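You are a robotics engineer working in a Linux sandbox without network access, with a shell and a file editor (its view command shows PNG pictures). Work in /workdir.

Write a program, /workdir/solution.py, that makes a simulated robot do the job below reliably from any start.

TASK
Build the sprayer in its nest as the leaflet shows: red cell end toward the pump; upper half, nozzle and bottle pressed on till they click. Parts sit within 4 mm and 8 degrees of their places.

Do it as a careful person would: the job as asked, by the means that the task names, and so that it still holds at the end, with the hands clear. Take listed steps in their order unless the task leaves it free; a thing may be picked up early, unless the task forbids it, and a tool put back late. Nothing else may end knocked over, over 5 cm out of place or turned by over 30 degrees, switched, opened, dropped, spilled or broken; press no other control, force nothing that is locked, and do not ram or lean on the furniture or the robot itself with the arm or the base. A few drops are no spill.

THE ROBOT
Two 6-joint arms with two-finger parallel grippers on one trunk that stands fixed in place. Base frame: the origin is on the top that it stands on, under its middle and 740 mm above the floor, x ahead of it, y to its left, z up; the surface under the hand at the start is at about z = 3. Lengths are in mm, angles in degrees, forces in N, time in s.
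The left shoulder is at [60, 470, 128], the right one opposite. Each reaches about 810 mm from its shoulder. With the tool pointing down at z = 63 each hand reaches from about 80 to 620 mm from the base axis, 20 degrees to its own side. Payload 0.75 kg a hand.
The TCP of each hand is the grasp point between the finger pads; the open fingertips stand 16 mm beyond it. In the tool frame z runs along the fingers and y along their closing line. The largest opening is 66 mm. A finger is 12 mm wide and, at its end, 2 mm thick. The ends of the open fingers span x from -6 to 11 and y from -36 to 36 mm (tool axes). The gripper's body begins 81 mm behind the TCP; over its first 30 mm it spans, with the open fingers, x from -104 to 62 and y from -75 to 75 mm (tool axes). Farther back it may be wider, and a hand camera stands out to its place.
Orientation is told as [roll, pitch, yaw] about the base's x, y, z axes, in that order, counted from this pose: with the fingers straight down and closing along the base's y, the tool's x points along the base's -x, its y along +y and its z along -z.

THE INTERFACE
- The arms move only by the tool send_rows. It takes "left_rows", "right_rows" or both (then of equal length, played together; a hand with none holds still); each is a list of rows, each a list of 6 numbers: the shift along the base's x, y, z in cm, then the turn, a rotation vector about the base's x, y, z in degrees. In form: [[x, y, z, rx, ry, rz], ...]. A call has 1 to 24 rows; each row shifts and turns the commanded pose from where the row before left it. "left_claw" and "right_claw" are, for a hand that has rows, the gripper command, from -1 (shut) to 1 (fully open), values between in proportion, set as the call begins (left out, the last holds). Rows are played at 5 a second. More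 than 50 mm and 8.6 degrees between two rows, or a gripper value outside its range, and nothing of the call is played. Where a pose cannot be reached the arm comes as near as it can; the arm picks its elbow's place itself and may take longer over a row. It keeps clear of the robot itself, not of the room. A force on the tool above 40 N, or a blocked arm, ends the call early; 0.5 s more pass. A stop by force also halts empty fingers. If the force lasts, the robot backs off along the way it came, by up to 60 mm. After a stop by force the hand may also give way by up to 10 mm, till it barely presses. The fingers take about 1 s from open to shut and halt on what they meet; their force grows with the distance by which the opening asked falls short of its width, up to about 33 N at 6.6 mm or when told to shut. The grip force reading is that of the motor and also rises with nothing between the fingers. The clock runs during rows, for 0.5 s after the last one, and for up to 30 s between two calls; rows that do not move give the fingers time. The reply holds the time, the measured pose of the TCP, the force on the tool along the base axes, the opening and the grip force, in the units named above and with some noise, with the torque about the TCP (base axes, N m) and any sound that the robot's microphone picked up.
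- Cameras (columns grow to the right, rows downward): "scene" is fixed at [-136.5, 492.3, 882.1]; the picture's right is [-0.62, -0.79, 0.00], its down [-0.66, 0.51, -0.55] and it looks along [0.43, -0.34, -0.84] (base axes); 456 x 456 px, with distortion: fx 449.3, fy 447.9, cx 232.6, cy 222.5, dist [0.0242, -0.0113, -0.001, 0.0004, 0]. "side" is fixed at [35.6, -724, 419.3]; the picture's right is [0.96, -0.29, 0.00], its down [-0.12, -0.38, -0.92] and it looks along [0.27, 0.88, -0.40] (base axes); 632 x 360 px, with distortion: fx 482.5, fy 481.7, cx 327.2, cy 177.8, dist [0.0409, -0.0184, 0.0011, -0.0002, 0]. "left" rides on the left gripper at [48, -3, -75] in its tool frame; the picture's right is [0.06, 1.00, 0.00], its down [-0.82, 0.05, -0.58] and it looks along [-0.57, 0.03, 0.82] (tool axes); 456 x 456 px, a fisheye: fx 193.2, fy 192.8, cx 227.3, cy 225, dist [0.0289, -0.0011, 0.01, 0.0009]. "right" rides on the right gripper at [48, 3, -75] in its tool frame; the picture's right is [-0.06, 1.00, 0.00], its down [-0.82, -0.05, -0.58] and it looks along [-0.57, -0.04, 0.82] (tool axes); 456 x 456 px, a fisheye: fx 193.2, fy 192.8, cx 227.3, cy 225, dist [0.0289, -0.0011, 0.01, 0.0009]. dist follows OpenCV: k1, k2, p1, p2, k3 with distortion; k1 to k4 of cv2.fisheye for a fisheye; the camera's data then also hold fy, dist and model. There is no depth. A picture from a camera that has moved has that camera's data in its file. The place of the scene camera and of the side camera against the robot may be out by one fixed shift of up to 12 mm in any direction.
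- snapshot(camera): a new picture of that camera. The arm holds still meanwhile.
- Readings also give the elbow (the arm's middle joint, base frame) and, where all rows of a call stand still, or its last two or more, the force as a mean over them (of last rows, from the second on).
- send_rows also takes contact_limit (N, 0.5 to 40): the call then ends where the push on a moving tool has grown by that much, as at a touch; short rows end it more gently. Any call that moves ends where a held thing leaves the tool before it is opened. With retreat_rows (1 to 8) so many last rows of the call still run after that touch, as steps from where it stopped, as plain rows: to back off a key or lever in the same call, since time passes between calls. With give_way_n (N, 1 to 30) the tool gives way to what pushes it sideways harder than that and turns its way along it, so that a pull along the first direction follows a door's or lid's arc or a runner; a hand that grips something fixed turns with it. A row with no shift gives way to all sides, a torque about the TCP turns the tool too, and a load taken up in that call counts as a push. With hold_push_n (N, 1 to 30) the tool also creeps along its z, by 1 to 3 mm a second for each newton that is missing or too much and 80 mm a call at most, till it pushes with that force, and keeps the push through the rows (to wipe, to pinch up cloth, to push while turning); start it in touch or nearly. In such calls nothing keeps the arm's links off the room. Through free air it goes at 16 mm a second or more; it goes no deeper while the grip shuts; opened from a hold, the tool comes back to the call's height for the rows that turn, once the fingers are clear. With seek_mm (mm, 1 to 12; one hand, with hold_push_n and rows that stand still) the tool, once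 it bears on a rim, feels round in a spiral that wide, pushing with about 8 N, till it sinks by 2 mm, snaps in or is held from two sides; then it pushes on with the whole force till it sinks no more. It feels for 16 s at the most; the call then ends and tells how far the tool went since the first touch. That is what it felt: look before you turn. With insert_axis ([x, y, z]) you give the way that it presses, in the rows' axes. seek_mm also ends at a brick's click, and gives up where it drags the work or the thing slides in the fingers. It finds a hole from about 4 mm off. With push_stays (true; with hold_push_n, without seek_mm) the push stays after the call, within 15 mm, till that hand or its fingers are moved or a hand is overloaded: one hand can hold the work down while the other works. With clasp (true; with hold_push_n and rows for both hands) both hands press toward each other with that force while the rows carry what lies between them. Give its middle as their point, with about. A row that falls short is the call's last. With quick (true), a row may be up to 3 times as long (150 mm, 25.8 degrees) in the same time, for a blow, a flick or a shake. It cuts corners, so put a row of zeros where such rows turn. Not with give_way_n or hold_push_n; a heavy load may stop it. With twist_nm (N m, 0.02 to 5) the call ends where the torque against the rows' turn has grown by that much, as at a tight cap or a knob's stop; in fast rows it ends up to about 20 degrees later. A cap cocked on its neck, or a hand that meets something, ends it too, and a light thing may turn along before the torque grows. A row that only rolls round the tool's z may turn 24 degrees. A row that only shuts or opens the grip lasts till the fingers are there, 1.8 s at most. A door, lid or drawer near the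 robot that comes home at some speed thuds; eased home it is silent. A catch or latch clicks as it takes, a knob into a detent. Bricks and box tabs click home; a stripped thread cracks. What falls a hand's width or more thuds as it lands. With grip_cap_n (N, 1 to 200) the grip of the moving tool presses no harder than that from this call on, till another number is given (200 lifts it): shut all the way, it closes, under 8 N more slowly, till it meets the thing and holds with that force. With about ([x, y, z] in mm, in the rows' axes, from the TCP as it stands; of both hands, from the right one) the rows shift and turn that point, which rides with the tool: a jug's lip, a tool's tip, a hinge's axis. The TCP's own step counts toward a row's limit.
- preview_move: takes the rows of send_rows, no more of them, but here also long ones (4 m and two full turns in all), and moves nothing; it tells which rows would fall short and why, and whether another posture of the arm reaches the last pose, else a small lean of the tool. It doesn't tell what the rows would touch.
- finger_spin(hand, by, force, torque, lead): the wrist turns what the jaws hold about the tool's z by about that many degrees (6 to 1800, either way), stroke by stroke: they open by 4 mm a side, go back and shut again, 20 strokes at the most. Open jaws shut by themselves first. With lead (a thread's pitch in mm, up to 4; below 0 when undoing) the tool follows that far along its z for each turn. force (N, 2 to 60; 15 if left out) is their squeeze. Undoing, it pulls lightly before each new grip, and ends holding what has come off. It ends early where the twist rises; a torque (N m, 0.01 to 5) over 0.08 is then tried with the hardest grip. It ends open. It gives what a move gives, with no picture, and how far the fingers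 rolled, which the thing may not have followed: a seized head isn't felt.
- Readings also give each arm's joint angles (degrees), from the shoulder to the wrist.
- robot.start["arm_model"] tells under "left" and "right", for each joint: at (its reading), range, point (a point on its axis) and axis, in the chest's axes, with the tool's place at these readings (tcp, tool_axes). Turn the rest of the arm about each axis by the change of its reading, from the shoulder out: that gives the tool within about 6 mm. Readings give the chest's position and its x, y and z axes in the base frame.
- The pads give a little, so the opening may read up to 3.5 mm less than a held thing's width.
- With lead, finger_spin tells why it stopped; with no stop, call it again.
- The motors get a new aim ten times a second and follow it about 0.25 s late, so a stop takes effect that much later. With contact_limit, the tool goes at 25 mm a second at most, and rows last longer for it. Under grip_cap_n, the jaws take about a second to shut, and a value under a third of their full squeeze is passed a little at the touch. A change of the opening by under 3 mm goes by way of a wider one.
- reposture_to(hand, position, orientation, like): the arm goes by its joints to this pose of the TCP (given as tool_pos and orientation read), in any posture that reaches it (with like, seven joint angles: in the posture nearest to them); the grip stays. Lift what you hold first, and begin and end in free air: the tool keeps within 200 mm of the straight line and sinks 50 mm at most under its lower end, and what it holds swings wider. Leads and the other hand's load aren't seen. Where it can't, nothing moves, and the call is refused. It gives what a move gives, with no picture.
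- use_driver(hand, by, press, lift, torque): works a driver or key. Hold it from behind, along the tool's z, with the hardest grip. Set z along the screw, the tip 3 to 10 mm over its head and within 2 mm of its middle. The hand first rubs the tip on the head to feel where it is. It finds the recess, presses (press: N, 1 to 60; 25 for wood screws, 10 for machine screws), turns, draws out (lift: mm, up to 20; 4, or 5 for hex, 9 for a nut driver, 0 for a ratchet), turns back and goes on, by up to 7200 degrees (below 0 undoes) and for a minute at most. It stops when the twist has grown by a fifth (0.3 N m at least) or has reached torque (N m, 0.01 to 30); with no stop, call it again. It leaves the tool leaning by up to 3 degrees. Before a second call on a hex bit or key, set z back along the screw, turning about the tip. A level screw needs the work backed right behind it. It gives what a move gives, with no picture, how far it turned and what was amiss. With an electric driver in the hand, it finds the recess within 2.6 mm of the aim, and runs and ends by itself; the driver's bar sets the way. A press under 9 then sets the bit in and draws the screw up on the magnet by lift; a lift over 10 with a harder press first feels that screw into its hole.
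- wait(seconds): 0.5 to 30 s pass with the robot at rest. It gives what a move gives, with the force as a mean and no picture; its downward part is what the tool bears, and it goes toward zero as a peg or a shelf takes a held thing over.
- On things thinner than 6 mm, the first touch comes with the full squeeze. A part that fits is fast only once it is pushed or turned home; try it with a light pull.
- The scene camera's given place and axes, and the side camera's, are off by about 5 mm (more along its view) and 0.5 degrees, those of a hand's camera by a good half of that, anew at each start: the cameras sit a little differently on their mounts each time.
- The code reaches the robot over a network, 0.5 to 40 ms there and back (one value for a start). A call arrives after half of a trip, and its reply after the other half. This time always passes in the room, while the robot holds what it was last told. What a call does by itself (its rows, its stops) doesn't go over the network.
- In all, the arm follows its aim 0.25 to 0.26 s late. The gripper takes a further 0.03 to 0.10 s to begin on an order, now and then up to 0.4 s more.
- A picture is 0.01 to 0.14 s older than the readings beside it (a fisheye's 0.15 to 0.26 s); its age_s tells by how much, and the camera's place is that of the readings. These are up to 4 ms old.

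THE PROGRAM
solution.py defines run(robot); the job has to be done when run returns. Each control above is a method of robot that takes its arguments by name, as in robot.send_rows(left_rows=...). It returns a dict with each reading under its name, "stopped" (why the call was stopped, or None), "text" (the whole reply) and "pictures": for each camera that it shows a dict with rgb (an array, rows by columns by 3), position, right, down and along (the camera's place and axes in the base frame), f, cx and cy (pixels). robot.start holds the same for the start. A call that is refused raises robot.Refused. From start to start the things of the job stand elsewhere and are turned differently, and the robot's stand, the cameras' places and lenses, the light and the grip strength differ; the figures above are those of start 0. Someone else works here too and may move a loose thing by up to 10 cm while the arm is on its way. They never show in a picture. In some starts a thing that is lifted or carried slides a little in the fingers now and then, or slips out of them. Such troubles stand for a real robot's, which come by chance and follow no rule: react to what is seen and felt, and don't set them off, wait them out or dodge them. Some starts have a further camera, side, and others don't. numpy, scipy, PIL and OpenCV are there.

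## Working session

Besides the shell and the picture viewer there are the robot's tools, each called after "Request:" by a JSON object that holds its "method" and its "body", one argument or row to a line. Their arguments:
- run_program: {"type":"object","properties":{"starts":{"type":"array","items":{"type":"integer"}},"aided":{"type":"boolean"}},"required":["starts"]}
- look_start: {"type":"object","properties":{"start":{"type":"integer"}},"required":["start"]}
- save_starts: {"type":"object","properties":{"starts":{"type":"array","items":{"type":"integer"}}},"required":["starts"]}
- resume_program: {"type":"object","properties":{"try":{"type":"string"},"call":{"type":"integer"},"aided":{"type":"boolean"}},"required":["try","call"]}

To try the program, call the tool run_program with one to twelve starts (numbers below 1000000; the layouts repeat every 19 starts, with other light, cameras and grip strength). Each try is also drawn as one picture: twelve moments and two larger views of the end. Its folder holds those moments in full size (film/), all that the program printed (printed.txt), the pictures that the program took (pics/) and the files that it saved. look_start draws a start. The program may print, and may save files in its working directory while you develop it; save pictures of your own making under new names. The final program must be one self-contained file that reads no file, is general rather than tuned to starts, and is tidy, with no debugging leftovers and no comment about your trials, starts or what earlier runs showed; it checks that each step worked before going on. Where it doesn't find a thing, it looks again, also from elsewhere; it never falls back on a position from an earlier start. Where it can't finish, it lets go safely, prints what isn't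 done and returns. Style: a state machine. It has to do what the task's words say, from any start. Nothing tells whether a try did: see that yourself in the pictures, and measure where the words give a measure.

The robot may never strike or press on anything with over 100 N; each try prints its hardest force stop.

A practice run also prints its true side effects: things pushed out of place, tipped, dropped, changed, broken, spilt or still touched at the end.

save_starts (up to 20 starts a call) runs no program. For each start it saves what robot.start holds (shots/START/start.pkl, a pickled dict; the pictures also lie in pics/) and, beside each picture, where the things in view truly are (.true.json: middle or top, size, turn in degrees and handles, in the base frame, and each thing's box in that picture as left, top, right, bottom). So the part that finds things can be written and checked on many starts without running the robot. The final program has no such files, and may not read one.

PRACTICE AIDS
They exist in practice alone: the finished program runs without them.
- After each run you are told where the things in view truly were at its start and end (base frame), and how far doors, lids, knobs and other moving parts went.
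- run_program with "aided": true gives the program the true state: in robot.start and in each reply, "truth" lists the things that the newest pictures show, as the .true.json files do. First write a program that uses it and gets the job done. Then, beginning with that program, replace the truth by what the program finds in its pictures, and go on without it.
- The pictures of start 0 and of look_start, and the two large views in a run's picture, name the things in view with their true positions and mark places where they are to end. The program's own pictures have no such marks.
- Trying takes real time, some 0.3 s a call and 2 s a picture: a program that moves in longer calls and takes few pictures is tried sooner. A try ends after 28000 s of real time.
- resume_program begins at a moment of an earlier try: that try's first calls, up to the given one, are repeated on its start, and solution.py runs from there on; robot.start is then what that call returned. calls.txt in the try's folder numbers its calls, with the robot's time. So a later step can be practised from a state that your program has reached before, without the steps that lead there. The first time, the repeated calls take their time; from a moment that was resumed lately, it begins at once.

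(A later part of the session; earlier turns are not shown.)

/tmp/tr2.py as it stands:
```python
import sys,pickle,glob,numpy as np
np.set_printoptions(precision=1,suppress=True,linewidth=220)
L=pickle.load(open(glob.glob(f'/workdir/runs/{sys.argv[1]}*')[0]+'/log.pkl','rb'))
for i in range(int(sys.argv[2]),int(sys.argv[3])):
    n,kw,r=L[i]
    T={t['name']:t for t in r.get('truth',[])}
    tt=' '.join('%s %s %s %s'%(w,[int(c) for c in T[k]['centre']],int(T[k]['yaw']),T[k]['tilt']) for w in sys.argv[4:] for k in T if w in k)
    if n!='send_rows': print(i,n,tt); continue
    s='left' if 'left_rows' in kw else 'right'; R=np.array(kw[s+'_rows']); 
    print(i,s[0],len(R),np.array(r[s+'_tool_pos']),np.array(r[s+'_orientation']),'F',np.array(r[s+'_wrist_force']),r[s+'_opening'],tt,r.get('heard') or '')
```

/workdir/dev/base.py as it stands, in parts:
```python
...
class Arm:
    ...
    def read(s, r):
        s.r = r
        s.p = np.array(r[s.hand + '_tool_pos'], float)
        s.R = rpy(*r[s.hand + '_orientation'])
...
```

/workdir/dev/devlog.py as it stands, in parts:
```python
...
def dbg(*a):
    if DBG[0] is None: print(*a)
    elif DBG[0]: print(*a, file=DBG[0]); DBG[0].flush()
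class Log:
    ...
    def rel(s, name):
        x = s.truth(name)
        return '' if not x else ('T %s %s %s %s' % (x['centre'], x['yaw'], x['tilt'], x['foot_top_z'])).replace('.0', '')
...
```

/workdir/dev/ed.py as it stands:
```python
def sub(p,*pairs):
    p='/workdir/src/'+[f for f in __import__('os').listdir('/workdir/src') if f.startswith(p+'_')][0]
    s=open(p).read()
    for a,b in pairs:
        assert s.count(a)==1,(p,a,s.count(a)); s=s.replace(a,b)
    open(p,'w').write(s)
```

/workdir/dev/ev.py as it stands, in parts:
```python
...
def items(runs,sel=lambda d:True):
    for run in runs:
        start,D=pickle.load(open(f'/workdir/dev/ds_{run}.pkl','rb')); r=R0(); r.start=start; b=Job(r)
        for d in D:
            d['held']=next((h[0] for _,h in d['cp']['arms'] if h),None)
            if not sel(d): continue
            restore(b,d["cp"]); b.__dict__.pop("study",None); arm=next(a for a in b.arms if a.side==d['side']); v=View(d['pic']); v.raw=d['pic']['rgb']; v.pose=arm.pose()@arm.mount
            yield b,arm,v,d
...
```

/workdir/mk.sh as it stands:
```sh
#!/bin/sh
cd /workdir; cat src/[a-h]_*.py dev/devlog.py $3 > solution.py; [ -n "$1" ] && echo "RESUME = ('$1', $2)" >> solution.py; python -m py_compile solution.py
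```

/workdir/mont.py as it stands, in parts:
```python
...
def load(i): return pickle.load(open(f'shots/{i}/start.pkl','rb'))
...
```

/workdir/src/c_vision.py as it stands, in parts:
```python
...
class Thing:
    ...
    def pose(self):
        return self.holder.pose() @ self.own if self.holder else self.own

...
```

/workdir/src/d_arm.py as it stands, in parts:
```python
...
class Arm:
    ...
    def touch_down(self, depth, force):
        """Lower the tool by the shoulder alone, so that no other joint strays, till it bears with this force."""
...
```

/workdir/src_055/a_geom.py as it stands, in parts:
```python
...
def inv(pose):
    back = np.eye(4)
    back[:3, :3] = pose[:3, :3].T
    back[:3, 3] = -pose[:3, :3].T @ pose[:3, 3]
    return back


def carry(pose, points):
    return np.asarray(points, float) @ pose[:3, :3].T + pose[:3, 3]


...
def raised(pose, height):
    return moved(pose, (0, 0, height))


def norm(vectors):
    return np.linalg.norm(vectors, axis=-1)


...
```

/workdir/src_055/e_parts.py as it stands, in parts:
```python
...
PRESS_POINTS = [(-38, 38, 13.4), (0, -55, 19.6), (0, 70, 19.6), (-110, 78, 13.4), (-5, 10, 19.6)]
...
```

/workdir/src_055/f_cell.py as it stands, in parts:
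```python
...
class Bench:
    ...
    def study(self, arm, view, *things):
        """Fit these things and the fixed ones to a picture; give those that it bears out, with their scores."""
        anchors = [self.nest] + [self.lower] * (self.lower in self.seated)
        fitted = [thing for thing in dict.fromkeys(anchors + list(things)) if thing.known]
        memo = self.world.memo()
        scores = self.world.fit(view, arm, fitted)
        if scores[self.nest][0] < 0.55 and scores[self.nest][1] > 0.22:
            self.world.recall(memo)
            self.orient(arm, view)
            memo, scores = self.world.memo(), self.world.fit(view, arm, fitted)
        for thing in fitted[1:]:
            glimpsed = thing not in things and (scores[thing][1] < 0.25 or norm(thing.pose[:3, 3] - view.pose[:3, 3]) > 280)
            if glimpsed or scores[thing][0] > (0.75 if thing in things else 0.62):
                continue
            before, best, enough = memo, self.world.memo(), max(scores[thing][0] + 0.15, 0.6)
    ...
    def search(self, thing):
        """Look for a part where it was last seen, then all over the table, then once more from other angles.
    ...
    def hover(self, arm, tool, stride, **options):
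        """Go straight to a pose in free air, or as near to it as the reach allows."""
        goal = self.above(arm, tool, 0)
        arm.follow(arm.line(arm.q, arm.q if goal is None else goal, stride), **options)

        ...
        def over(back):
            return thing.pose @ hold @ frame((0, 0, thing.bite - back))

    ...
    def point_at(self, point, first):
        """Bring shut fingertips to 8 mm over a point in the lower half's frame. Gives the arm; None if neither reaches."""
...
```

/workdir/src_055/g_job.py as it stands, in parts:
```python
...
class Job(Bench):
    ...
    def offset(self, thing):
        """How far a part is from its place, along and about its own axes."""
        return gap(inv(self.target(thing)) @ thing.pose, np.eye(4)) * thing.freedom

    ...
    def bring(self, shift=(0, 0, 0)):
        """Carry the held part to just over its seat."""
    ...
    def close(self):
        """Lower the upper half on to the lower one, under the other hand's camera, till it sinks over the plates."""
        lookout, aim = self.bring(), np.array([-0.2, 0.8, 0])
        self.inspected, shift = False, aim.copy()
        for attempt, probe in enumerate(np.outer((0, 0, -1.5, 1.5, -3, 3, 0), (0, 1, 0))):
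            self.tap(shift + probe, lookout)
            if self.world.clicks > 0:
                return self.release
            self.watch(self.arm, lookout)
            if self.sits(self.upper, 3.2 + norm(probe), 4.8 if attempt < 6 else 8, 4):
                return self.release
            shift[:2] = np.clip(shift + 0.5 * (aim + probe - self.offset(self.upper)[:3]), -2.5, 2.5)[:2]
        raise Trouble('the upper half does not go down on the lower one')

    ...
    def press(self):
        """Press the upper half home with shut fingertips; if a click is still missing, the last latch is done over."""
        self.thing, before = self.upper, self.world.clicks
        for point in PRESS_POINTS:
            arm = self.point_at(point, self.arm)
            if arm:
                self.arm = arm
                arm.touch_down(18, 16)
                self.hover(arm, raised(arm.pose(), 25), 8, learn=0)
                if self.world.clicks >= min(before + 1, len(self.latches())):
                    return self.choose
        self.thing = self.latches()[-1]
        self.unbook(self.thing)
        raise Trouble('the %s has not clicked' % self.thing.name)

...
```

```bash
cd /workdir; cat > dev/inner.py <<'EOF'
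import pickle,re,glob,sys,numpy as np,math
N={'purple battery cell':'c','sprayer pump':'p','flanged bottle collar':'k','muzzle plate':'m','black-keyed switch panel':'s'}
for d in sorted(sum([glob.glob('/workdir/runs/'+p) for p in sys.argv[1:]],[])):
    txt=open(d+'/dbg.txt').read()
    if 'STATE close' not in txt: continue
    L=pickle.load(open(d+'/log.pkl','rb'))
    for m in re.finditer(r'STATE close upper half call (\d+)(.*?)(?=STATE close|STATE fetch nozzle|$)',txt,re.S):
        call=int(m[1]); T={}; out={}
        for l in L[max(call-60,0):call+1]:
            T={t['name']:t for t in l[2].get('truth',[])}
            if 'lower housing half' not in T: continue
            lo=T['lower housing half']; a=math.radians(lo['yaw']+90)
            for k,v in N.items():
                if k in T:
                    r=np.array(T[k]['centre'],float)-lo['centre']; x=r[0]*math.cos(a)+r[1]*math.sin(a); y=-r[0]*math.sin(a)+r[1]*math.cos(a)
                    out[v]='%s(%.0f,%.0f,%d-%d y%d t%d)'%(v,x,y,*T[k]['foot_top_z'],T[k]['yaw']-lo['yaw']-90,T[k]['tilt'])
        h=''.join(x[0] for x in re.findall(r'HEARD (\w+)',m[2]))
        print(d.split('/')[-1].replace('_start',' '),*[out.get(v,'-') for v in 'cpkms'],h)
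EOF
python dev/inner.py "055_*" "054_*" "050_start61" "050_start71" "051_start85"
```

```text
050 61 c(-39,80,16-30 y-90 t0) p(60,0,16-40 y-90 t0) k(32,-58,14-42 y-90 t90) m(60,-99,11-45 y0 t90) s(59,93,11-45 y1 t90) sp
050 61 c(-39,80,16-30 y-91 t0) p(59,-1,16-40 y-90 t0) k(32,-59,9-46 y-90 t90) m(58,-100,11-45 y0 t90) s(60,93,11-45 y0 t93) s
050 71 c(-40,80,16-30 y-89 t0) p(60,-5,16-40 y-90 t0) k(33,-58,14-42 y-90 t90) m(59,-100,10-47 y0 t90) s(59,94,10-46 y0 t90) spsps
051 85 c(-38,82,16-30 y-93 t0) p(60,-1,11-44 y-89 t60) k(33,-58,14-42 y-90 t90) m(60,-98,11-45 y0 t90) s(59,95,11-45 y0 t90) spsps
054 101 c(-40,80,16-30 y-90 t0) p(59,-2,16-40 y-90 t0) k(32,-59,14-42 y-90 t90) m(58,-99,10-45 y0 t90) s(60,93,11-45 y-1 t90) s
054 102 c(-38,81,13-33 y-94 t36) p(59,-3,16-40 y-90 t0) k(32,-59,14-42 y-90 t90) m(58,-99,11-45 y0 t90) s(60,94,11-45 y-1 t90) s
054 104 c(-40,80,16-30 y-90 t0) p(60,-2,11-44 y-90 t60) k(32,-58,13-42 y-90 t90) m(59,-99,11-45 y0 t90) s(60,92,11-45 y0 t91) s
054 106 c(-40,79,16-30 y-89 t0) p(60,0,16-40 y-90 t0) k(33,-58,14-42 y-90 t90) m(60,-99,11-45 y0 t90) s(58,94,10-47 y0 t91) s
054 90 c(-40,80,16-30 y-91 t0) p(60,-3,16-40 y-90 t0) k(33,-58,14-42 y-90 t90) m(60,-99,11-45 y0 t90) s(59,93,11-45 y-1 t90) s
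054 91 c(-38,82,16-30 y-90 t0) p(60,-3,16-40 y-90 t0) k(32,-59,14-42 y-90 t90) m(59,-100,10-45 y0 t90) s(60,92,10-46 y0 t90) s
054 92 c(-40,80,16-30 y-90 t0) p(60,-1,16-40 y-90 t0) k(33,-59,14-42 y-90 t90) m(60,-100,11-45 y0 t90) s(59,93,10-45 y0 t90) s
054 93 c(-38,79,16-30 y-90 t0) p(60,-1,16-40 y-90 t0) k(32,-58,14-42 y-90 t90) m(59,-100,11-45 y0 t90) s(60,93,11-45 y0 t90) s
054 94 c(-39,82,13-33 y-91 t36) p(59,-3,16-40 y-90 t0) k(32,-58,14-42 y-90 t90) m(59,-99,10-45 y0 t90) s(59,94,10-46 y0 t90) s
054 95 c(-39,80,16-30 y-91 t0) p(59,-3,15-41 y-91 t90) k(32,-58,14-42 y-90 t90) m(57,-100,8-50 y0 t90) s(60,94,11-45 y0 t91) s
054 96 c(-40,80,16-30 y-90 t0) p(59,-2,16-40 y-90 t0) k(32,-58,10-46 y-90 t90) m(57,-100,8-50 y0 t90) s(60,94,10-46 y-1 t89) s
054 98 c(-38,82,16-30 y-95 t0) p(59,-2,16-40 y-90 t0) k(32,-59,14-42 y-90 t90) m(59,-99,11-45 y0 t90) s(60,94,11-45 y0 t90) sps
055 100 c(-40,80,16-30 y-90 t0) p(60,-2,16-40 y-90 t0) k(32,-58,13-42 y-90 t90) m(59,-99,10-45 y0 t89) s(60,94,11-45 y-1 t89) s
055 103 c(-39,80,13-33 y-91 t36) p(60,-3,16-40 y-90 t0) k(32,-58,13-42 y-90 t90) m(59,-100,11-45 y0 t90) s(59,94,10-46 y0 t91) s
055 105 c(-40,81,16-30 y-90 t0) p(59,-1,16-40 y-90 t0) k(32,-58,14-42 y-90 t90) m(59,-99,10-45 y0 t90) s(59,95,11-45 y0 t90) s
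055 107 c(-40,82,16-30 y-93 t0) p(59,-2,16-40 y-90 t0) k(33,-58,14-42 y-90 t90) m(58,-99,11-45 y0 t90) s(59,94,10-45 y-1 t91) s
055 108 c(-38,79,16-30 y-89 t0) p(59,-1,16-40 y-89 t0) k(33,-57,14-42 y-90 t90) m(60,-99,10-45 y0 t90) s(59,94,11-45 y1 t90) s
055 109 c(-41,82,13-33 y-92 t36) p(59,-1,11-44 y-90 t120) k(33,-57,14-42 y-90 t90) m(60,-99,10-47 y0 t90) s(58,94,9-48 y0 t90) s
055 110 c(-40,80,16-30 y-88 t0) p(60,-1,16-40 y-90 t0) k(33,-58,14-42 y-90 t90) m(61,-99,11-45 y0 t90) s(59,94,10-47 y-1 t91) s
055 111 c(-39,79,16-30 y-90 t0) p(60,-1,11-44 y-89 t30) k(33,-58,14-42 y-90 t90) m(60,-99,10-45 y0 t90) s(58,94,10-47 y0 t92) spspspsp
055 111 c(-39,79,16-30 y-90 t0) p(59,-1,11-44 y-88 t30) k(33,-57,14-41 y-90 t90) m(61,-99,10-45 y1 t90) s(58,94,11-45 y1 t91) spspsp
055 111 c(-38,79,16-30 y-90 t0) p(60,-1,11-44 y-88 t30) k(34,-57,14-41 y-90 t90) m(61,-99,10-46 y1 t90) s(59,94,11-45 y1 t90) spspsps
055 112 c(-40,79,16-30 y-89 t0) p(60,-2,16-40 y-89 t0) k(33,-58,14-42 y-90 t90) m(60,-100,11-45 y0 t90) s(59,93,10-45 y0 t91) s
055 113 c(-39,80,13-33 y-89 t36) p(60,-4,16-40 y-90 t0) k(33,-58,14-42 y-90 t90) m(59,-99,9-49 y0 t90) s(59,94,11-45 y0 t90) 
055 97 c(-38,81,16-30 y-90 t0) p(60,-2,16-40 y-91 t0) k(32,-58,14-42 y-90 t90) m(59,-99,11-45 y0 t90) s(60,94,9-48 y-1 t89) s
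055 99 c(-38,80,16-30 y-88 t0) p(60,-1,16-40 y-90 t0) k(33,-58,14-42 y-90 t90) m(60,-99,10-45 y0 t90) s(60,94,10-45 y0 t90) s
```

```bash
cd /workdir; cat dev/replay_close.py; cat dev/ed.py; ls -la /tmp/close_cache.pkl
```

```text
# offline: feed logged replies of close states through the filter; compare estimate with truth
import re,sys
src=''.join(open(f).read() for f in sorted(__import__('glob').glob('/workdir/src/[a-h]_*.py')))
for a in sys.argv[2:]:
    o,n=a.split('=>'); assert o in src,o; src=src.replace(o,n)
exec(src); exec(open('/workdir/dev/devlog.py').read()); DBG[0]=False
E=[]; S=[]
class R:
    Refused=KeyError; log=[0]
    def note(s,v): s.view=v
    def snapshot(s,camera): return s.cur
CACHE='/tmp/close_cache.pkl'
if not os.path.exists(CACHE):
    D={}
    for d in sorted(sum([glob.glob('/workdir/runs/'+p) for p in ('050_*','051_*','054_*','055_*')],[])):
        L=pickle.load(open(d+'/log.pkl','rb')); C=pickle.load(open(d+'/cps.pkl','rb')); ks=sorted(C)
        k=next((k for k in ks if C[k]['tag']=='close'),None)
        if k is None: continue
        end=next(j for j in ks if j>k); seq=[]; n=0
        for i in range(k+1,end+1):
            seq.append((i,)+L[i]); n+=L[i][0]=='snapshot'
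            if n==4: break
        for c in ('scene','side'): L[0][2]['pictures'].pop(c,None)
        for _,nm,kw,rep in seq:
            if nm!='snapshot': rep['pictures']={}
        D[d.split('/')[-1]]=(L[0][2],C[k],seq)
    pickle.dump(D,open(CACHE,'wb'))
D=pickle.load(open(CACHE,'rb')); IM=[]
for d,(start,cp,seq) in D.items():
    if not re.search(sys.argv[1],d): continue
    r=R(); r.start=start; b=Job(r); restore(b,cp); arm=b.arm; o=[]; low=False; A={a.side:a for a in b.arms}; sc=[]
    _st=b.study; T0={t['name']:t for t in seq[0][3]['truth']}; nest=np.array([285,-20,0])+np.r_[((np.array(T0['lower housing half']['centre'][:2])-[285,-20])/50).round()*50,0]
    def lerr(t,T,z): return carry(inv(b.nest.own)@t.pose,(-58.5,0,0))[1]-(T['centre'][1]-nest[1])
    le=[lerr(b.lower,T0['lower housing half'],0)]; ue=[]
    def st(*a):
        res=_st(*a); sc.append(res.get(b.upper,0)); return res
    b.study=st
    for i,n,kw,rep in seq:
        if n=='snapshot':
            r.cur=rep; cam=A[kw['camera']]
            if low: b.jostle(); low=False
            if not o: b.world.loosen(b.thing,np.full(6,1.5))
            try: b.watch(arm,cam if cam is not arm else None)
            except Trouble: pass
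            T={t['name']:t for t in rep['truth']}
            rel=np.array(T['upper housing half']['centre'])-T['lower housing half']['centre']-[0,0,20]
            o.append(gap(b.upper.pose@frame((-59,0,10)),b.lower.pose@frame((-59,0,10)))[:3]-rel); le.append(lerr(b.lower,T['lower housing half'],0)); ue.append(lerr(b.upper,T['upper housing half'],0)); r.view.raw=rep['pictures'][kw['camera']]['rgb']; IM.append(r.view)
        elif n=='send_rows':
            a=A['left' if 'left_rows' in kw else 'right']; a.take(rep); low|=a.force[2]>6 and a is arm
    if len(o)>2:
        E.append(np.r_[o[2],le[0],le[3],ue[2]]); S.append(sc[:3])
        if norm(o[2][:2])>2 or len(sys.argv[1])>3: print(d,np.array(o).T[1].round(1),o[2].round(1),np.round(sc,2),'L',np.round(le,1),'U',np.round(ue,1))
E=np.array(E); print('n',len(E),'mean',E.mean(0).round(2),'std',E.std(0).round(2),'scores',np.mean(S,0).round(2),np.min(S,0).round(2))
if len(sys.argv[1])>3:
    sys.path.insert(0,'/workdir/dev'); ns={}; exec(open('/workdir/dev/use.py').read(),ns)
    ims=[ns['marks'](v,2.2,(70,260,30,330),raw=v.raw) for v in IM[:6]]
    while len(ims)%3: ims.append(ims[0]*0)
    cv2.imwrite('/workdir/v.png',np.vstack([np.hstack(ims[i:i+3]) for i in range(0,len(ims),3)]))
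def sub(p,*pairs):
    p='/workdir/src/'+[f for f in __import__('os').listdir('/workdir/src') if f.startswith(p+'_')][0]
    s=open(p).read()
    for a,b in pairs:
        assert s.count(a)==1,(p,a,s.count(a)); s=s.replace(a,b)
    open(p,'w').write(s)
-rw-r--r-- 1 agent agent 169486504 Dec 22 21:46 /tmp/close_cache.pkl
```

```bash
cd /workdir; (python dev/replay_close.py . | tail -8) ; (python dev/replay_close.py . "else 0.62)=>else 0.45)" | tail -6) & (python dev/replay_close.py . "else 0.62)=>else 0.45)" "anchors = [self.nest] + [self.lower] * (self.lower in self.seated)=>anchors = [self.nest] + [self.lower] * (self.lower in self.seated and not self.upper.holder)" | tail -6 > /tmp/o2); wait; cat /tmp/o2
```

```text
050_start68 [-2.1 -2.2 -2.5 -0.8] [-0.1 -2.5 -0.1] [0.88 0.87 0.86 0.83] L [ 0.5  0.5  0.5  0.5 -0.5] U [-1.5 -1.7 -2.2 -1.4]
050_start73 [-1.8 -2.4 -2.3] [-0.2 -2.3  1.8] [0.92 0.98 0.94] L [0.4 0.3 0.3 0.3] U [-1.3 -2.  -2.1]
051_start87 [-0.5 -1.4 -1.9  0.5] [-1.  -1.9  1.4] [0.81 0.86 0.86 0.82] L [ 0.2  0.2  0.2  0.2 -1.6] U [-0.2 -1.3 -1.9 -1.4]
054_start94 [-2.7 -2.9 -2.6] [-1.  -2.6  1.8] [0.79 0.79 0.79] L [0.3 0.3 0.3 0.3] U [-2.3 -2.3 -2.4]
054_start98 [-2.7 -2.1 -2.8 -2.4] [ 0.3 -2.8 -0.1] [0.94 0.9  0.91 0.68] L [0.6 0.6 0.6 0.6 0.6] U [-1.8 -1.4 -2.4 -1.9]
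055_start107 [-2.  -2.6 -2.6] [ 0.3 -2.6  2.3] [0.96 0.91 0.89] L [0.5 0.4 0.4 0.4] U [-1.4 -2.3 -2.4]
055_start113 [-2.  -2.  -2.6 -3. ] [-0.1 -2.6  1. ] [0.87 0.86 0.93 0.93] L [0.9 2.  2.2 2.3 2.6] U [ 0.2  0.2 -0.4 -0.6]
n 47 mean [ 0.03 -0.06  1.21  0.42 -0.86 -1.08] std [0.64 1.42 0.62 0.62 1.39 1.03] scores [0.89 0.9  0.91] [0.77 0.79 0.79]
050_start73 [-1.8 -2.4 -2.3] [-0.2 -2.3  1.8] [0.92 0.98 0.94] L [0.4 0.3 0.3 0.3] U [-1.3 -2.  -2.1]
051_start87 [-0.5 -1.4 -1.9  0.5] [-1.  -1.9  1.4] [0.81 0.86 0.86 0.82] L [ 0.2  0.2  0.2  0.2 -1.6] U [-0.2 -1.3 -1.9 -1.4]
054_start94 [-2.7 -2.9 -2.6] [-1.  -2.6  1.8] [0.79 0.79 0.79] L [0.3 0.3 0.3 0.3] U [-2.3 -2.3 -2.4]
054_start98 [-2.7 -2.1 -2.8 -2.4] [ 0.3 -2.8 -0.1] [0.94 0.9  0.91 0.68] L [0.6 0.6 0.6 0.6 0.6] U [-1.8 -1.4 -2.4 -1.9]
055_start107 [-2.  -2.6 -2.6] [ 0.3 -2.6  2.3] [0.96 0.91 0.89] L [0.5 0.4 0.4 0.4] U [-1.4 -2.3 -2.4]
n 47 mean [ 0.   -0.06  1.24  0.42 -0.82 -1.04] std [0.65 1.36 0.66 0.62 1.36 1.06] scores [0.89 0.9  0.9 ] [0.77 0.79 0.79]
055_start100 [-2.3 -1.4 -2.  -2.1] [-0.4 -2.   1.4] [0.9  0.94 0.94 0.88] L [0.6 0.6 0.6 0.6 0.6] U [-1.8 -0.9 -1.6 -1.7]
055_start107 [-2.  -2.5 -2.7] [ 0.1 -2.7  1.9] [0.94 0.89 0.87] L [0.5 0.5 0.5 0.5] U [-1.3 -2.2 -2.4]
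055_start108 [-1.9 -2.4 -2.2] [ 0.4 -2.2  0.8] [0.92 0.91 0.95] L [0.2 0.2 0.2 0.2] U [-1.7 -2.3 -2.2]
055_start109 [-1.6 -1.7 -1.6] [-1.2 -1.6  0.8] [0.87 0.92 0.92] L [0.3 0.3 0.3 0.3] U [-1.3 -1.4 -1.6]
055_start99 [-2.8 -2.8 -2.3 -2.5] [-1.5 -2.3  1.3] [0.93 0.96 0.98 0.83] L [0.8 0.8 0.8 0.8 0.8] U [-1.8 -2.  -1.7 -1.8]
n 47 mean [-0.43 -1.55  0.99  0.42  0.46 -1.26] std [0.69 1.04 0.61 0.62 0.64 0.87] scores [0.88 0.9  0.91] [0.69 0.81 0.72]
```

```bash
cd /workdir; python - <<'EOF'
import pickle,collections
D=pickle.load(open('/tmp/close_cache.pkl','rb'))
c=collections.Counter()
for d,(s,cp,seq) in D.items():
    cams=''.join(kw['camera'][0] for i,n,kw,r in seq if n=='snapshot'); c[cams[:3]]+=1
print(c)
EOF
python dev/replay_close.py "055_start107" "else 0.62)=>else 0.45)" "anchors = [self.nest] + [self.lower] * (self.lower in self.seated)=>anchors = [self.nest] + [self.lower] * (self.lower in self.seated and not self.upper.holder)"
```

```text
Counter({'rrr': 47})
055_start107 [-2.  -2.5 -2.7] [ 0.1 -2.7  1.9] [0.94 0.89 0.87] L [0.5 0.5 0.5 0.5] U [-1.3 -2.2 -2.4]
n 1 mean [ 0.11 -2.67  1.92  0.46  0.46 -2.39] std [0. 0. 0. 0. 0. 0.] scores [0.94 0.89 0.87] [0.94 0.89 0.87]
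```

View /workdir/v.png

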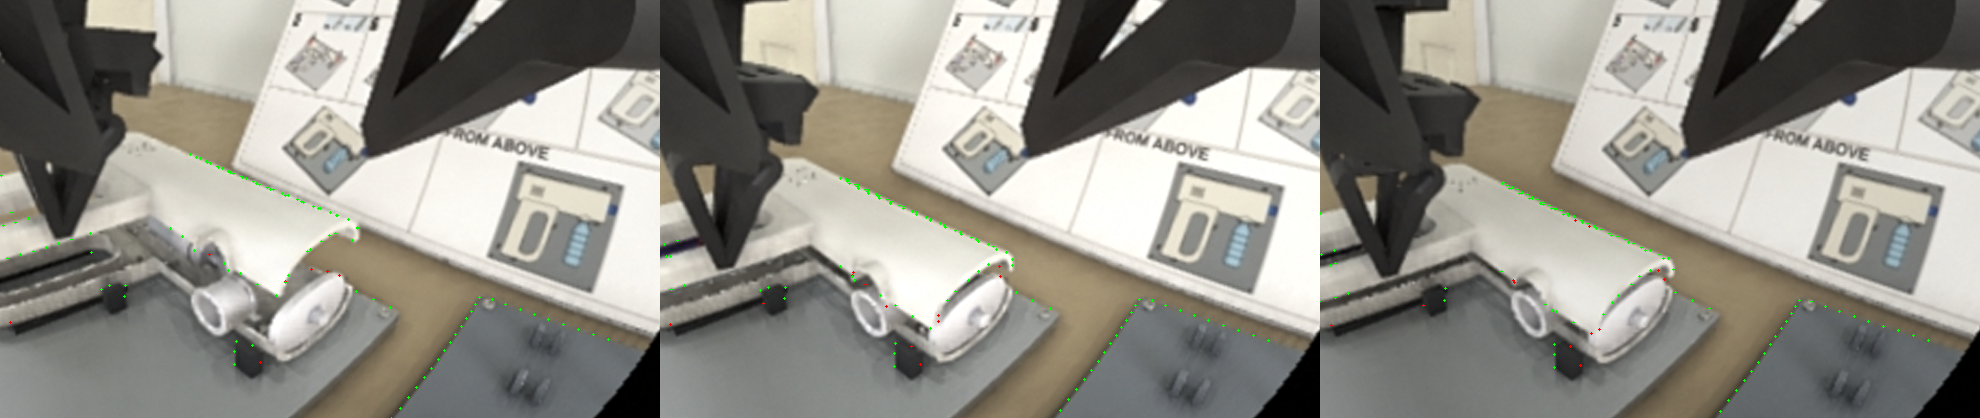

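```bash
cd /workdir; cat > dev/closez.py <<'EOF'
import pickle,re,glob,sys,numpy as np,math
rows=[]
for d in sorted(sum([glob.glob('/workdir/runs/'+p) for p in sys.argv[1:]],[])):
    txt=open(d+'/dbg.txt').read()
    if 'STATE close' not in txt: continue
    L=pickle.load(open(d+'/log.pkl','rb')); lines=txt.split('\n'); st=''
    for i,l in enumerate(lines):
        if l.startswith('STATE'): st=l
        m=re.match(r'   look (\d+) (\w)',l)
        if m: call=int(m[1])
        m=re.match(r'   offset upper half \[(.*?)\]',l)
        if m and 'close' in st:
            off=np.array(m[1].split(),float); T={t['name']:t for t in L[call][2].get('truth',[])}
            if 'lower housing half' not in T: continue
            u=T['upper housing half']; rel=np.array(u['centre'])-T['lower housing half']['centre']-[0,0,20]
            rows.append((off[2],'%s est %s true %s top %d tilt %d %s'%(d.split('/')[-1].replace('_start',' '),off,rel.astype(int),u['foot_top_z'][1],u['tilt'],'ACC' if 'release' in lines[i+1] else '')))
for _,r in sorted(rows): print(r)
EOF
python dev/closez.py "05[0145]_*"
```

```text
050 64 est [ 0.9  0.4  2.4 -1.  -0.1  0.1] true [0 0 1] top 51 tilt 1 ACC
051 82 est [ 0.3  1.9  2.7 -0.8 -0.2 -0.1] true [-1  1  1] top 51 tilt 1 ACC
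054 98 est [-0.8 -1.1  2.7 -0.7 -0.4 -0.9] true [-1  2  1] top 51 tilt 1 ACC
051 87 est [-0.6 -0.1  3.2 -0.2 -0.4 -0.4] true [0 1 1] top 51 tilt 1 ACC
055 112 est [ 0.6  0.1  3.3 -0.5 -0.4  0.1] true [0 0 1] top 51 tilt 1 ACC
055 110 est [ 0.5  0.6  3.5 -0.5 -0.5  0.3] true [ 1 -1  1] top 51 tilt 1 ACC
055 97 est [ 1.   1.   3.5 -0.6 -0.6  0.2] true [ 0 -1  2] top 51 tilt 1 ACC
050 77 est [ 0.1  0.   3.6 -0.7 -0.3 -0.3] true [0 0 2] top 51 tilt 1 ACC
051 80 est [ 0.3  1.1  3.6 -0.5 -0.3  0.2] true [-1  1  1] top 51 tilt 1 ACC
054 101 est [ 0.1 -0.   3.6 -0.9 -0.3 -0.6] true [0 0 2] top 52 tilt 1 ACC
051 89 est [-0.8  0.7  3.7 -1.  -0.2 -0.4] true [-1  0  1] top 51 tilt 1 ACC
055 99 est [ 1.   0.3  3.8 -0.6 -0.5  0.3] true [1 0 2] top 51 tilt 1 ACC
050 78 est [ 0.5  0.6  4.  -0.4 -0.8  0.3] true [0 0 2] top 52 tilt 1 ACC
055 105 est [ 0.2 -0.6  4.1 -1.3 -0.4 -0.3] true [0 0 3] top 54 tilt 2 ACC
051 85 est [-1.   2.3  4.6 -1.3 -0.  -0.2] true [-1  3  3] top 54 tilt 2 ACC
055 111 est [ 1.5  0.5  4.6 -0.6 -0.9 -0. ] true [1 0 2] top 52 tilt 1 ACC
055 111 est [ 1.6  0.3  4.6 -0.5 -0.8  0.2] true [1 0 2] top 52 tilt 1 ACC
050 68 est [ 1.   0.3  4.8  0.  -1.8 -0.3] true [-1  0  2] top 53 tilt 2 ACC
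055 111 est [ 0.4  0.3  4.8 -1.  -0.4  0.2] true [1 0 2] top 52 tilt 1 ACC
051 85 est [-0.   0.1  5.1 -0.8 -0.6 -0.2] true [0 0 2] top 53 tilt 1 
055 113 est [ 0.5 -2.6  5.2 -1.2 -0.8 -0.1] true [0 2 4] top 55 tilt 2 
055 113 est [ 0.2 -0.3  5.4 -1.6 -0.9 -0. ] true [-1  3  4] top 57 tilt 2 ACC
050 64 est [ 0.8  0.1  5.5 -0.4 -1.5 -0.7] true [-1  0  3] top 54 tilt 1 
051 85 est [-0.5 -0.3  5.7 -1.1 -0.9  0. ] true [-1  0  3] top 54 tilt 1 
051 74 est [-0.2 -0.3  5.8 -0.8 -1.4 -0.7] true [-1  0  3] top 55 tilt 2 
055 100 est [ 1.1 -0.3  5.8 -0.6 -1.4 -0.1] true [ 0 -1  3] top 55 tilt 2 
055 113 est [ 0.2 -0.8  6.  -0.9 -1.5 -0.1] true [0 3 4] top 56 tilt 2 
055 113 est [ 0.7  2.   6.  -1.3 -1.2  0.3] true [-1  6  5] top 58 tilt 2 
055 113 est [-0.1 -2.6  6.  -0.8 -1.6 -0. ] true [0 2 4] top 55 tilt 2 
051 81 est [ 0.6 -0.5  6.2 -0.9 -1.5 -0.5] true [ 0 -1  4] top 56 tilt 2 
051 85 est [-0.5  2.7  6.2 -1.1 -1.   0.3] true [0 2 3] top 55 tilt 1 
054 93 est [ 0.3  0.3  6.2 -1.2 -1.2  0. ] true [-1 -1  4] top 56 tilt 2 
055 113 est [-0.1 -0.3  6.2 -1.  -1.4  0.3] true [-1  3  4] top 56 tilt 2 
050 74 est [-0.3 -0.3  6.3 -1.  -1.4 -0.8] true [-1  0  4] top 56 tilt 2 
050 61 est [ 0.1 -0.1  6.5 -0.9 -1.2 -0. ] true [-1  4  4] top 56 tilt 2 
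050 61 est [-0.1  0.4  6.5 -0.8 -1.1  0.1] true [-1  5  4] top 57 tilt 2 ACC
051 89 est [ 0.5 -1.1  6.5 -1.  -1.1 -0.1] true [ 0 -1  4] top 56 tilt 2 
055 111 est [-0.3 -1.   6.7 -0.2 -2.2  0. ] true [-1 -2  3] top 55 tilt 2 
051 80 est [ 0.5 -0.7  6.8 -0.6 -1.6  0.4] true [ 0 -1  3] top 55 tilt 2 
050 61 est [ 0.9 -2.3  7.1 -1.2 -0.8  0.2] true [1 2 4] top 56 tilt 2 
050 61 est [-1.7 -0.6  7.1 -1.3 -1.1 -0.3] true [0 4 3] top 55 tilt 2 
055 110 est [ 0.9 -0.3  7.2 -0.7 -2.2  0.2] true [ 0 -2  3] top 55 tilt 2 
051 85 est [ 0.4 -3.1  8.3 -0.6 -1.6  0.1] true [-1 -3  5] top 58 tilt 2 
051 85 est [ 0.  -2.4  8.8 -1.1 -1.5 -0.5] true [-1 -2  5] top 58 tilt 2 
054 92 est [ 4.5 -0.6  9.4 -0.1 -3.1  1.1] true [ 4 -4  4] top 56 tilt 3 
055 113 est [-0.7  1.7 11.7 -0.7 -3.7 -0.1] true [-2  6  7] top 63 tilt 4 
```

```bash
cd /workdir; awk '/STATE inspect upper/{f=1} f' runs/050_start61/dbg.txt | head -32 | cut -c1-190; python /tmp/tr2.py 050_start61 286 312 lower | grep snap
```

```text
STATE inspect upper half call 288
   look 290 r nest 0.98/0.34 lower half 0.80/0.80 cell 0.89/1.00 pump 0.89/1.00 collar 0.81/0.95
   offset cell [-0.9  0.1 -0.1 -0.  -0.  -0.3] T [195, 61, 23] -90 0 [16, 30]
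   offset pump [-1.9 -0.1 -0.3 -0.  -0.1 -0. ] T [294, -19, 28] -90 0 [16, 40]
   offset collar [-0.9 -0.6 -0.2  0.   0.1  0.2] T [266, -77, 28] -90 90 [14, 42]
   look 292 r nest 0.95/0.46 lower half 0.68/0.66 muzzle plate 0.78/0.54
   offset muzzle plate [-0.7 -1.  -0.1 -0.1  0.2  0.3] T [294, -118, 28] 0 90 [11, 45]
STATE choose upper half call 292
STATE fetch upper half call 292
   plan upper half 0.2 left [-66.   74.3   7. ] 9 lean 0 roll 0.0
   look 295 l nest 0.70/0.26 lower half 0.71/0.48 upper half 0.84/0.73
   widened lower half 0 [0.45 0.31] [0.85 0.33]
   look 297 l nest 0.78/0.21 lower half 0.85/0.33 upper half 0.89/0.51
   settle 2 [ 0.7 -0.6  0.6 -0.2 -0.4  0. ]
   settle 0 [ 0.5  0.3 -0.2 -0.  -0.2  0.2]
   gripped upper half 34.9 [ 0.2  0.2 -1.  -0.1  0.  -0.2]
   look 304 l lower half 0.93/0.47 upper half 0.83/0.40
STATE close upper half call 304
   look 307 r nest 0.88/0.22 lower half 0.75/0.43 upper half 0.95/0.58
   look 310 r nest 0.89/0.19 lower half 0.65/0.27 upper half 0.92/0.53
   settle 1 [-1.   0.7 -0.6 -0.   0.1  0.1]
   look 313 r nest 0.98/0.21 lower half 0.69/0.27 upper half 0.99/0.53
   settle 8 [-0.4  0.4  1.4  0.2 -0.1 -0.2]
   touch 2.0 F -4.0 6.77 lag 1.4
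   look 327 r nest 0.89/0.19 lower half 0.65/0.28 upper half 0.99/0.52
   offset upper half [ 0.9 -2.3  7.1 -1.2 -0.8  0.2] T [235, -17, 42] -90 2 [28, 56]
   look 330 r nest 0.97/0.17 lower half 0.50/0.26 upper half 0.94/0.51
   settle 0 [-0.8  0.2 -0.6  0.4  0.1  0.2]
   look 332 r nest 0.96/0.20 lower half 0.54/0.26 upper half 0.97/0.52
   settle 4 [ 0.6 -0.1  0.8 -0.3  0.2 -0. ]
   touch 2.9 F 2.2 11.56 lag 1.4
   look 342 r nest 0.96/0.20 lower half 0.43/0.20 upper half 0.98/0.52
288 snapshot lower [234, -19, 18] -90 0
290 snapshot lower [234, -19, 18] -90 0
292 snapshot lower [234, -19, 18] -90 0
295 snapshot lower [234, -19, 18] -90 0
297 snapshot lower [234, -19, 18] -90 0
304 snapshot lower [234, -19, 18] -90 0
307 snapshot lower [234, -19, 18] -90 0
310 snapshot lower [234, -19, 18] -90 0
```

```bash
cd /workdir; cat > dev/lower_err.py <<'EOF'
import re,sys,glob
src=''.join(open(f).read() for f in sorted(glob.glob('/workdir/src/[a-h]_*.py'))); exec(src); exec(open('/workdir/dev/devlog.py').read())
E=[]
for d in sorted(sum([glob.glob('/workdir/runs/'+p) for p in sys.argv[1:]],[])):
    txt=open(d+'/dbg.txt').read(); m=re.search(r'STATE fetch upper half call (\d+)(?:(?!STATE).)*STATE close upper half call (\d+)',txt,re.S)
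    if not m: continue
    L=pickle.load(open(d+'/log.pkl','rb')); C=pickle.load(open(d+'/cps.pkl','rb')); e=[]
    T={}
    for l in L[:int(m[2])+1]:
        for t in l[2].get('truth',[]): T[t['name']]=t
    if 'lower housing half' not in T: continue
    c=np.array(T['lower housing half']['centre'][:2],float); nest=np.array([285,-20])+((c-[285,-20])/50).round()*50
    for k in (int(m[1]),int(m[2])):
        th={dict((a[1],b) for a,b in e_[1])['name'][1]:dict((a[1],b) for a,b in e_[1])['own'][1] for e_ in C[k]['things']}
        e+=list(carry(inv(th['nest'])@th['lower half'],(-58.5,0,0))[:2]-(c-nest))
    E.append(e)
    if np.abs(e).max()>1.6: print(d[-12:],np.round(e,1))
E=np.array(E); print(len(E),E.mean(0),E.std(0))
EOF
python dev/lower_err.py "05[0145]_*"
```

```text
/050_start61 [1.6 0.5 2.6 3.6]
/050_start72 [2.  0.5 2.  0.5]
/054_start91 [1.7 0.4 1.7 0.4]
/054_start96 [0.3 1.7 0.3 1.7]
055_start110 [ 1.8 -0.1  1.8 -0.1]
/055_start99 [1.7 0.8 1.7 0.8]
47 [1.11 0.35 1.13 0.42] [0.42 0.41 0.47 0.62]
```

```bash
cd /workdir; python - <<'EOF'
exec(open('dev/ed.py').read())
sub('f',("""        \"\"\"Fit these things and the fixed ones to a picture; give those that it bears out, with their scores.\"\"\"
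        anchors = [self.nest] + [self.lower] * (self.lower in self.seated)
""","""        \"\"\"Fit these things and the fixed ones to a picture; give those that it bears out, with their scores.

        The lower half is left as it was last seen when the upper half, which looks the same, is in question.
        \"\"\"
        anchors = [self.nest] + [self.lower] * (self.lower in self.seated and self.upper not in things)
"""),("else 0.62)","else 0.45)"))
sub('g',("""        \"\"\"Lower the upper half on to the lower one, under the other hand's camera, till it sinks over the plates.\"\"\"
        lookout, aim = self.bring(), np.array([-0.2, 0.8, 0])
        self.inspected, shift = False, aim.copy()
        for attempt, probe in enumerate(np.outer((0, 0, -1.5, 1.5, -3, 3, 0), (0, 1, 0))):
""","""        \"\"\"Lower the upper half on to the lower one, under the other hand's camera, till it sinks over the plates.

        Seen end on, the half seems a little nearer than it is.
        \"\"\"
        lookout = self.bring()
        aim = np.array([-0.6, 0.3 + (1.5 * np.sign(lookout.pivots[0, 1]) if lookout else 0), 0])
        self.inspected, shift = False, aim.copy()
        for attempt, probe in enumerate(np.outer((0, 0, -1.5, 1.3, -3, -1), (0, 1, 0))):
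"""),("3.2 + norm(probe), 4.8 if attempt < 6 else 8, 4)","4 + norm(probe), 4.7 if attempt < 5 else 8, 4)"),
("np.clip(shift + 0.5 * (aim + probe - self.offset(self.upper)[:3]), -2.5, 2.5)[:2]","np.clip(shift + 0.5 * (aim + probe - self.offset(self.upper)[:3]), aim - 2, aim + 2)[:2]"))
EOF
cat > x1.py <<'EOF'
def experiment(job):
    for point,force in [((0,-55,19.6),28),((0,70,19.6),28),((-38,38,13.4),28),((-110,78,13.4),28),((-5,10,19.6),28)]:
        arm=job.point_at(point,job.arm); job.arm=arm
        arm.touch_down(18,force)
        job.hover(arm, raised(arm.pose(), 25), 8, learn=0)
        dbg('AFTER',point,job.world.clicks,job.robot.rel('upper half'))
        if job.world.clicks: break
EOF
./mk.sh 055_start111 395 x1.py
```

```text
(no output)
```

Request:
{"method": "resume_program", "body": {
  "try": "055_start111",
  "call": 395,
  "aided": true
}}

```text
start 111: the program ran to its end; ended at 625 s after 115 calls; force stops 0; side effects: none; picture: runs/056_start111/film.png
truly, at the start (base frame, mm): lower housing half middle [222.0, 252.0, 8.0], turned -76.0 degrees; sprayer pump middle [270.0, -192.0, 18.0], turned 89.0 degrees; purple battery cell middle [345.0, -112.0, 11.0], turned -134.0 degrees; flanged bottle collar middle [180.0, -211.0, 20.0], turned -90.0 degrees; black-keyed switch panel middle [345.0, -174.0, 23.0], turned 0.0 degrees; muzzle plate middle [345.0, -251.0, 23.0], turned 0.0 degrees; upper housing half middle [479.0, 363.0, 10.0], turned 97.0 degrees; spray nozzle middle [284.0, -277.0, 15.0], turned 0.0 degrees; sprayer bottle middle [189.0, -272.0, 24.0], turned -90.0 degrees; sprayer leaflet middle [521.0, -75.0, 133.0], turned -89.0 degrees
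truly, at the end (base frame, mm): lower housing half middle [234.0, 29.0, 18.0], turned -90.0 degrees; sprayer pump middle [294.0, 26.0, 28.0], turned -89.0 degrees; purple battery cell middle [196.0, 109.0, 23.0], turned -90.0 degrees; flanged bottle collar middle [267.0, -29.0, 28.0], turned -90.0 degrees; black-keyed switch panel middle [294.0, 122.0, 28.0], turned 0.0 degrees; muzzle plate middle [294.0, -71.0, 28.0], turned 0.0 degrees; upper housing half middle [234.0, 29.0, 38.0], turned -90.0 degrees; spray nozzle middle [284.0, -277.0, 15.0], turned 0.0 degrees; sprayer bottle middle [189.0, -272.0, 24.0], turned -90.0 degrees; sprayer leaflet middle [521.0, -75.0, 133.0], turned -89.0 degrees
```

```bash
cd /workdir; grep -v "look\|settle" runs/056_start111/dbg.txt | cut -c1-150
```

```text
   touch 6.8 F -0.2 32.86 lag 3.8
AFTER (0, -55, 19.6) 0 T [233, 29, 39] -91 0 [29, 50]
   HEARD snap 1
   touch 9.5 F -1.9 34.89 lag 3.3
   HEARD pop 0
AFTER (0, 70, 19.6) 0 T [233, 29, 39] -91 0 [29, 49]
   HEARD snap 1
   touch 9.0 F 2.6 34.81 lag 3.9
   HEARD pop 0
AFTER (-38, 38, 13.4) 0 T [234, 29, 39] -90 0 [29, 49]
   HEARD snap 1
   touch 9.8 F 2.5 31.66 lag 3.2
   HEARD pop 0
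AFTER (-110, 78, 13.4) 0 T [234, 29, 39] -90 0 [29, 49]
   HEARD snap 1
   touch 7.1 F -2.2 30.09 lag 3.7
AFTER (-5, 10, 19.6) 1 T [234, 29, 38] -90 0 [28, 48]
END calls 511 real 108 cpu 2
```

```bash
cd /workdir; python - <<'EOF'
exec(open('dev/ed.py').read())
sub('g',("""        \"\"\"Press the upper half home with shut fingertips; if a click is still missing, the last latch is done over.\"\"\"
        self.thing, before = self.upper, self.world.clicks
        for point in PRESS_POINTS:
            arm = self.point_at(point, self.arm)
            if arm:
                self.arm = arm
                arm.touch_down(18, 16)
""","""        \"\"\"Press the upper half home with shut fingertips, for more rounds if it clicks but springs back.

        If a click is still missing then, the last latch is done over.
        \"\"\"
        self.thing, before, takes = self.upper, self.world.clicks, False
        for number, point in enumerate(3 * PRESS_POINTS):
            arm = self.point_at(point, self.arm) if takes or number < len(PRESS_POINTS) else None
            if arm:
                self.arm = arm
                arm.touch_down(18, 16)
                takes |= self.world.clicks > before
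"""))
EOF
./mk.sh; rm -rf src_057; cp -r src src_057; cat dev/sum.sh
```

```text
#!/bin/sh
# usage: sum.sh run [from-line] [count]
grep -v "guess\|STATE choose\|STATE release\|STATE recover\|  push" /workdir/runs/$1/dbg.txt | awk '/plan/{p=$0; next} {if(p){print p; p=""} print}' | cut -c1-150 | sed -n "${2:-1},$((${2:-1}+${3:-60}))p"
```

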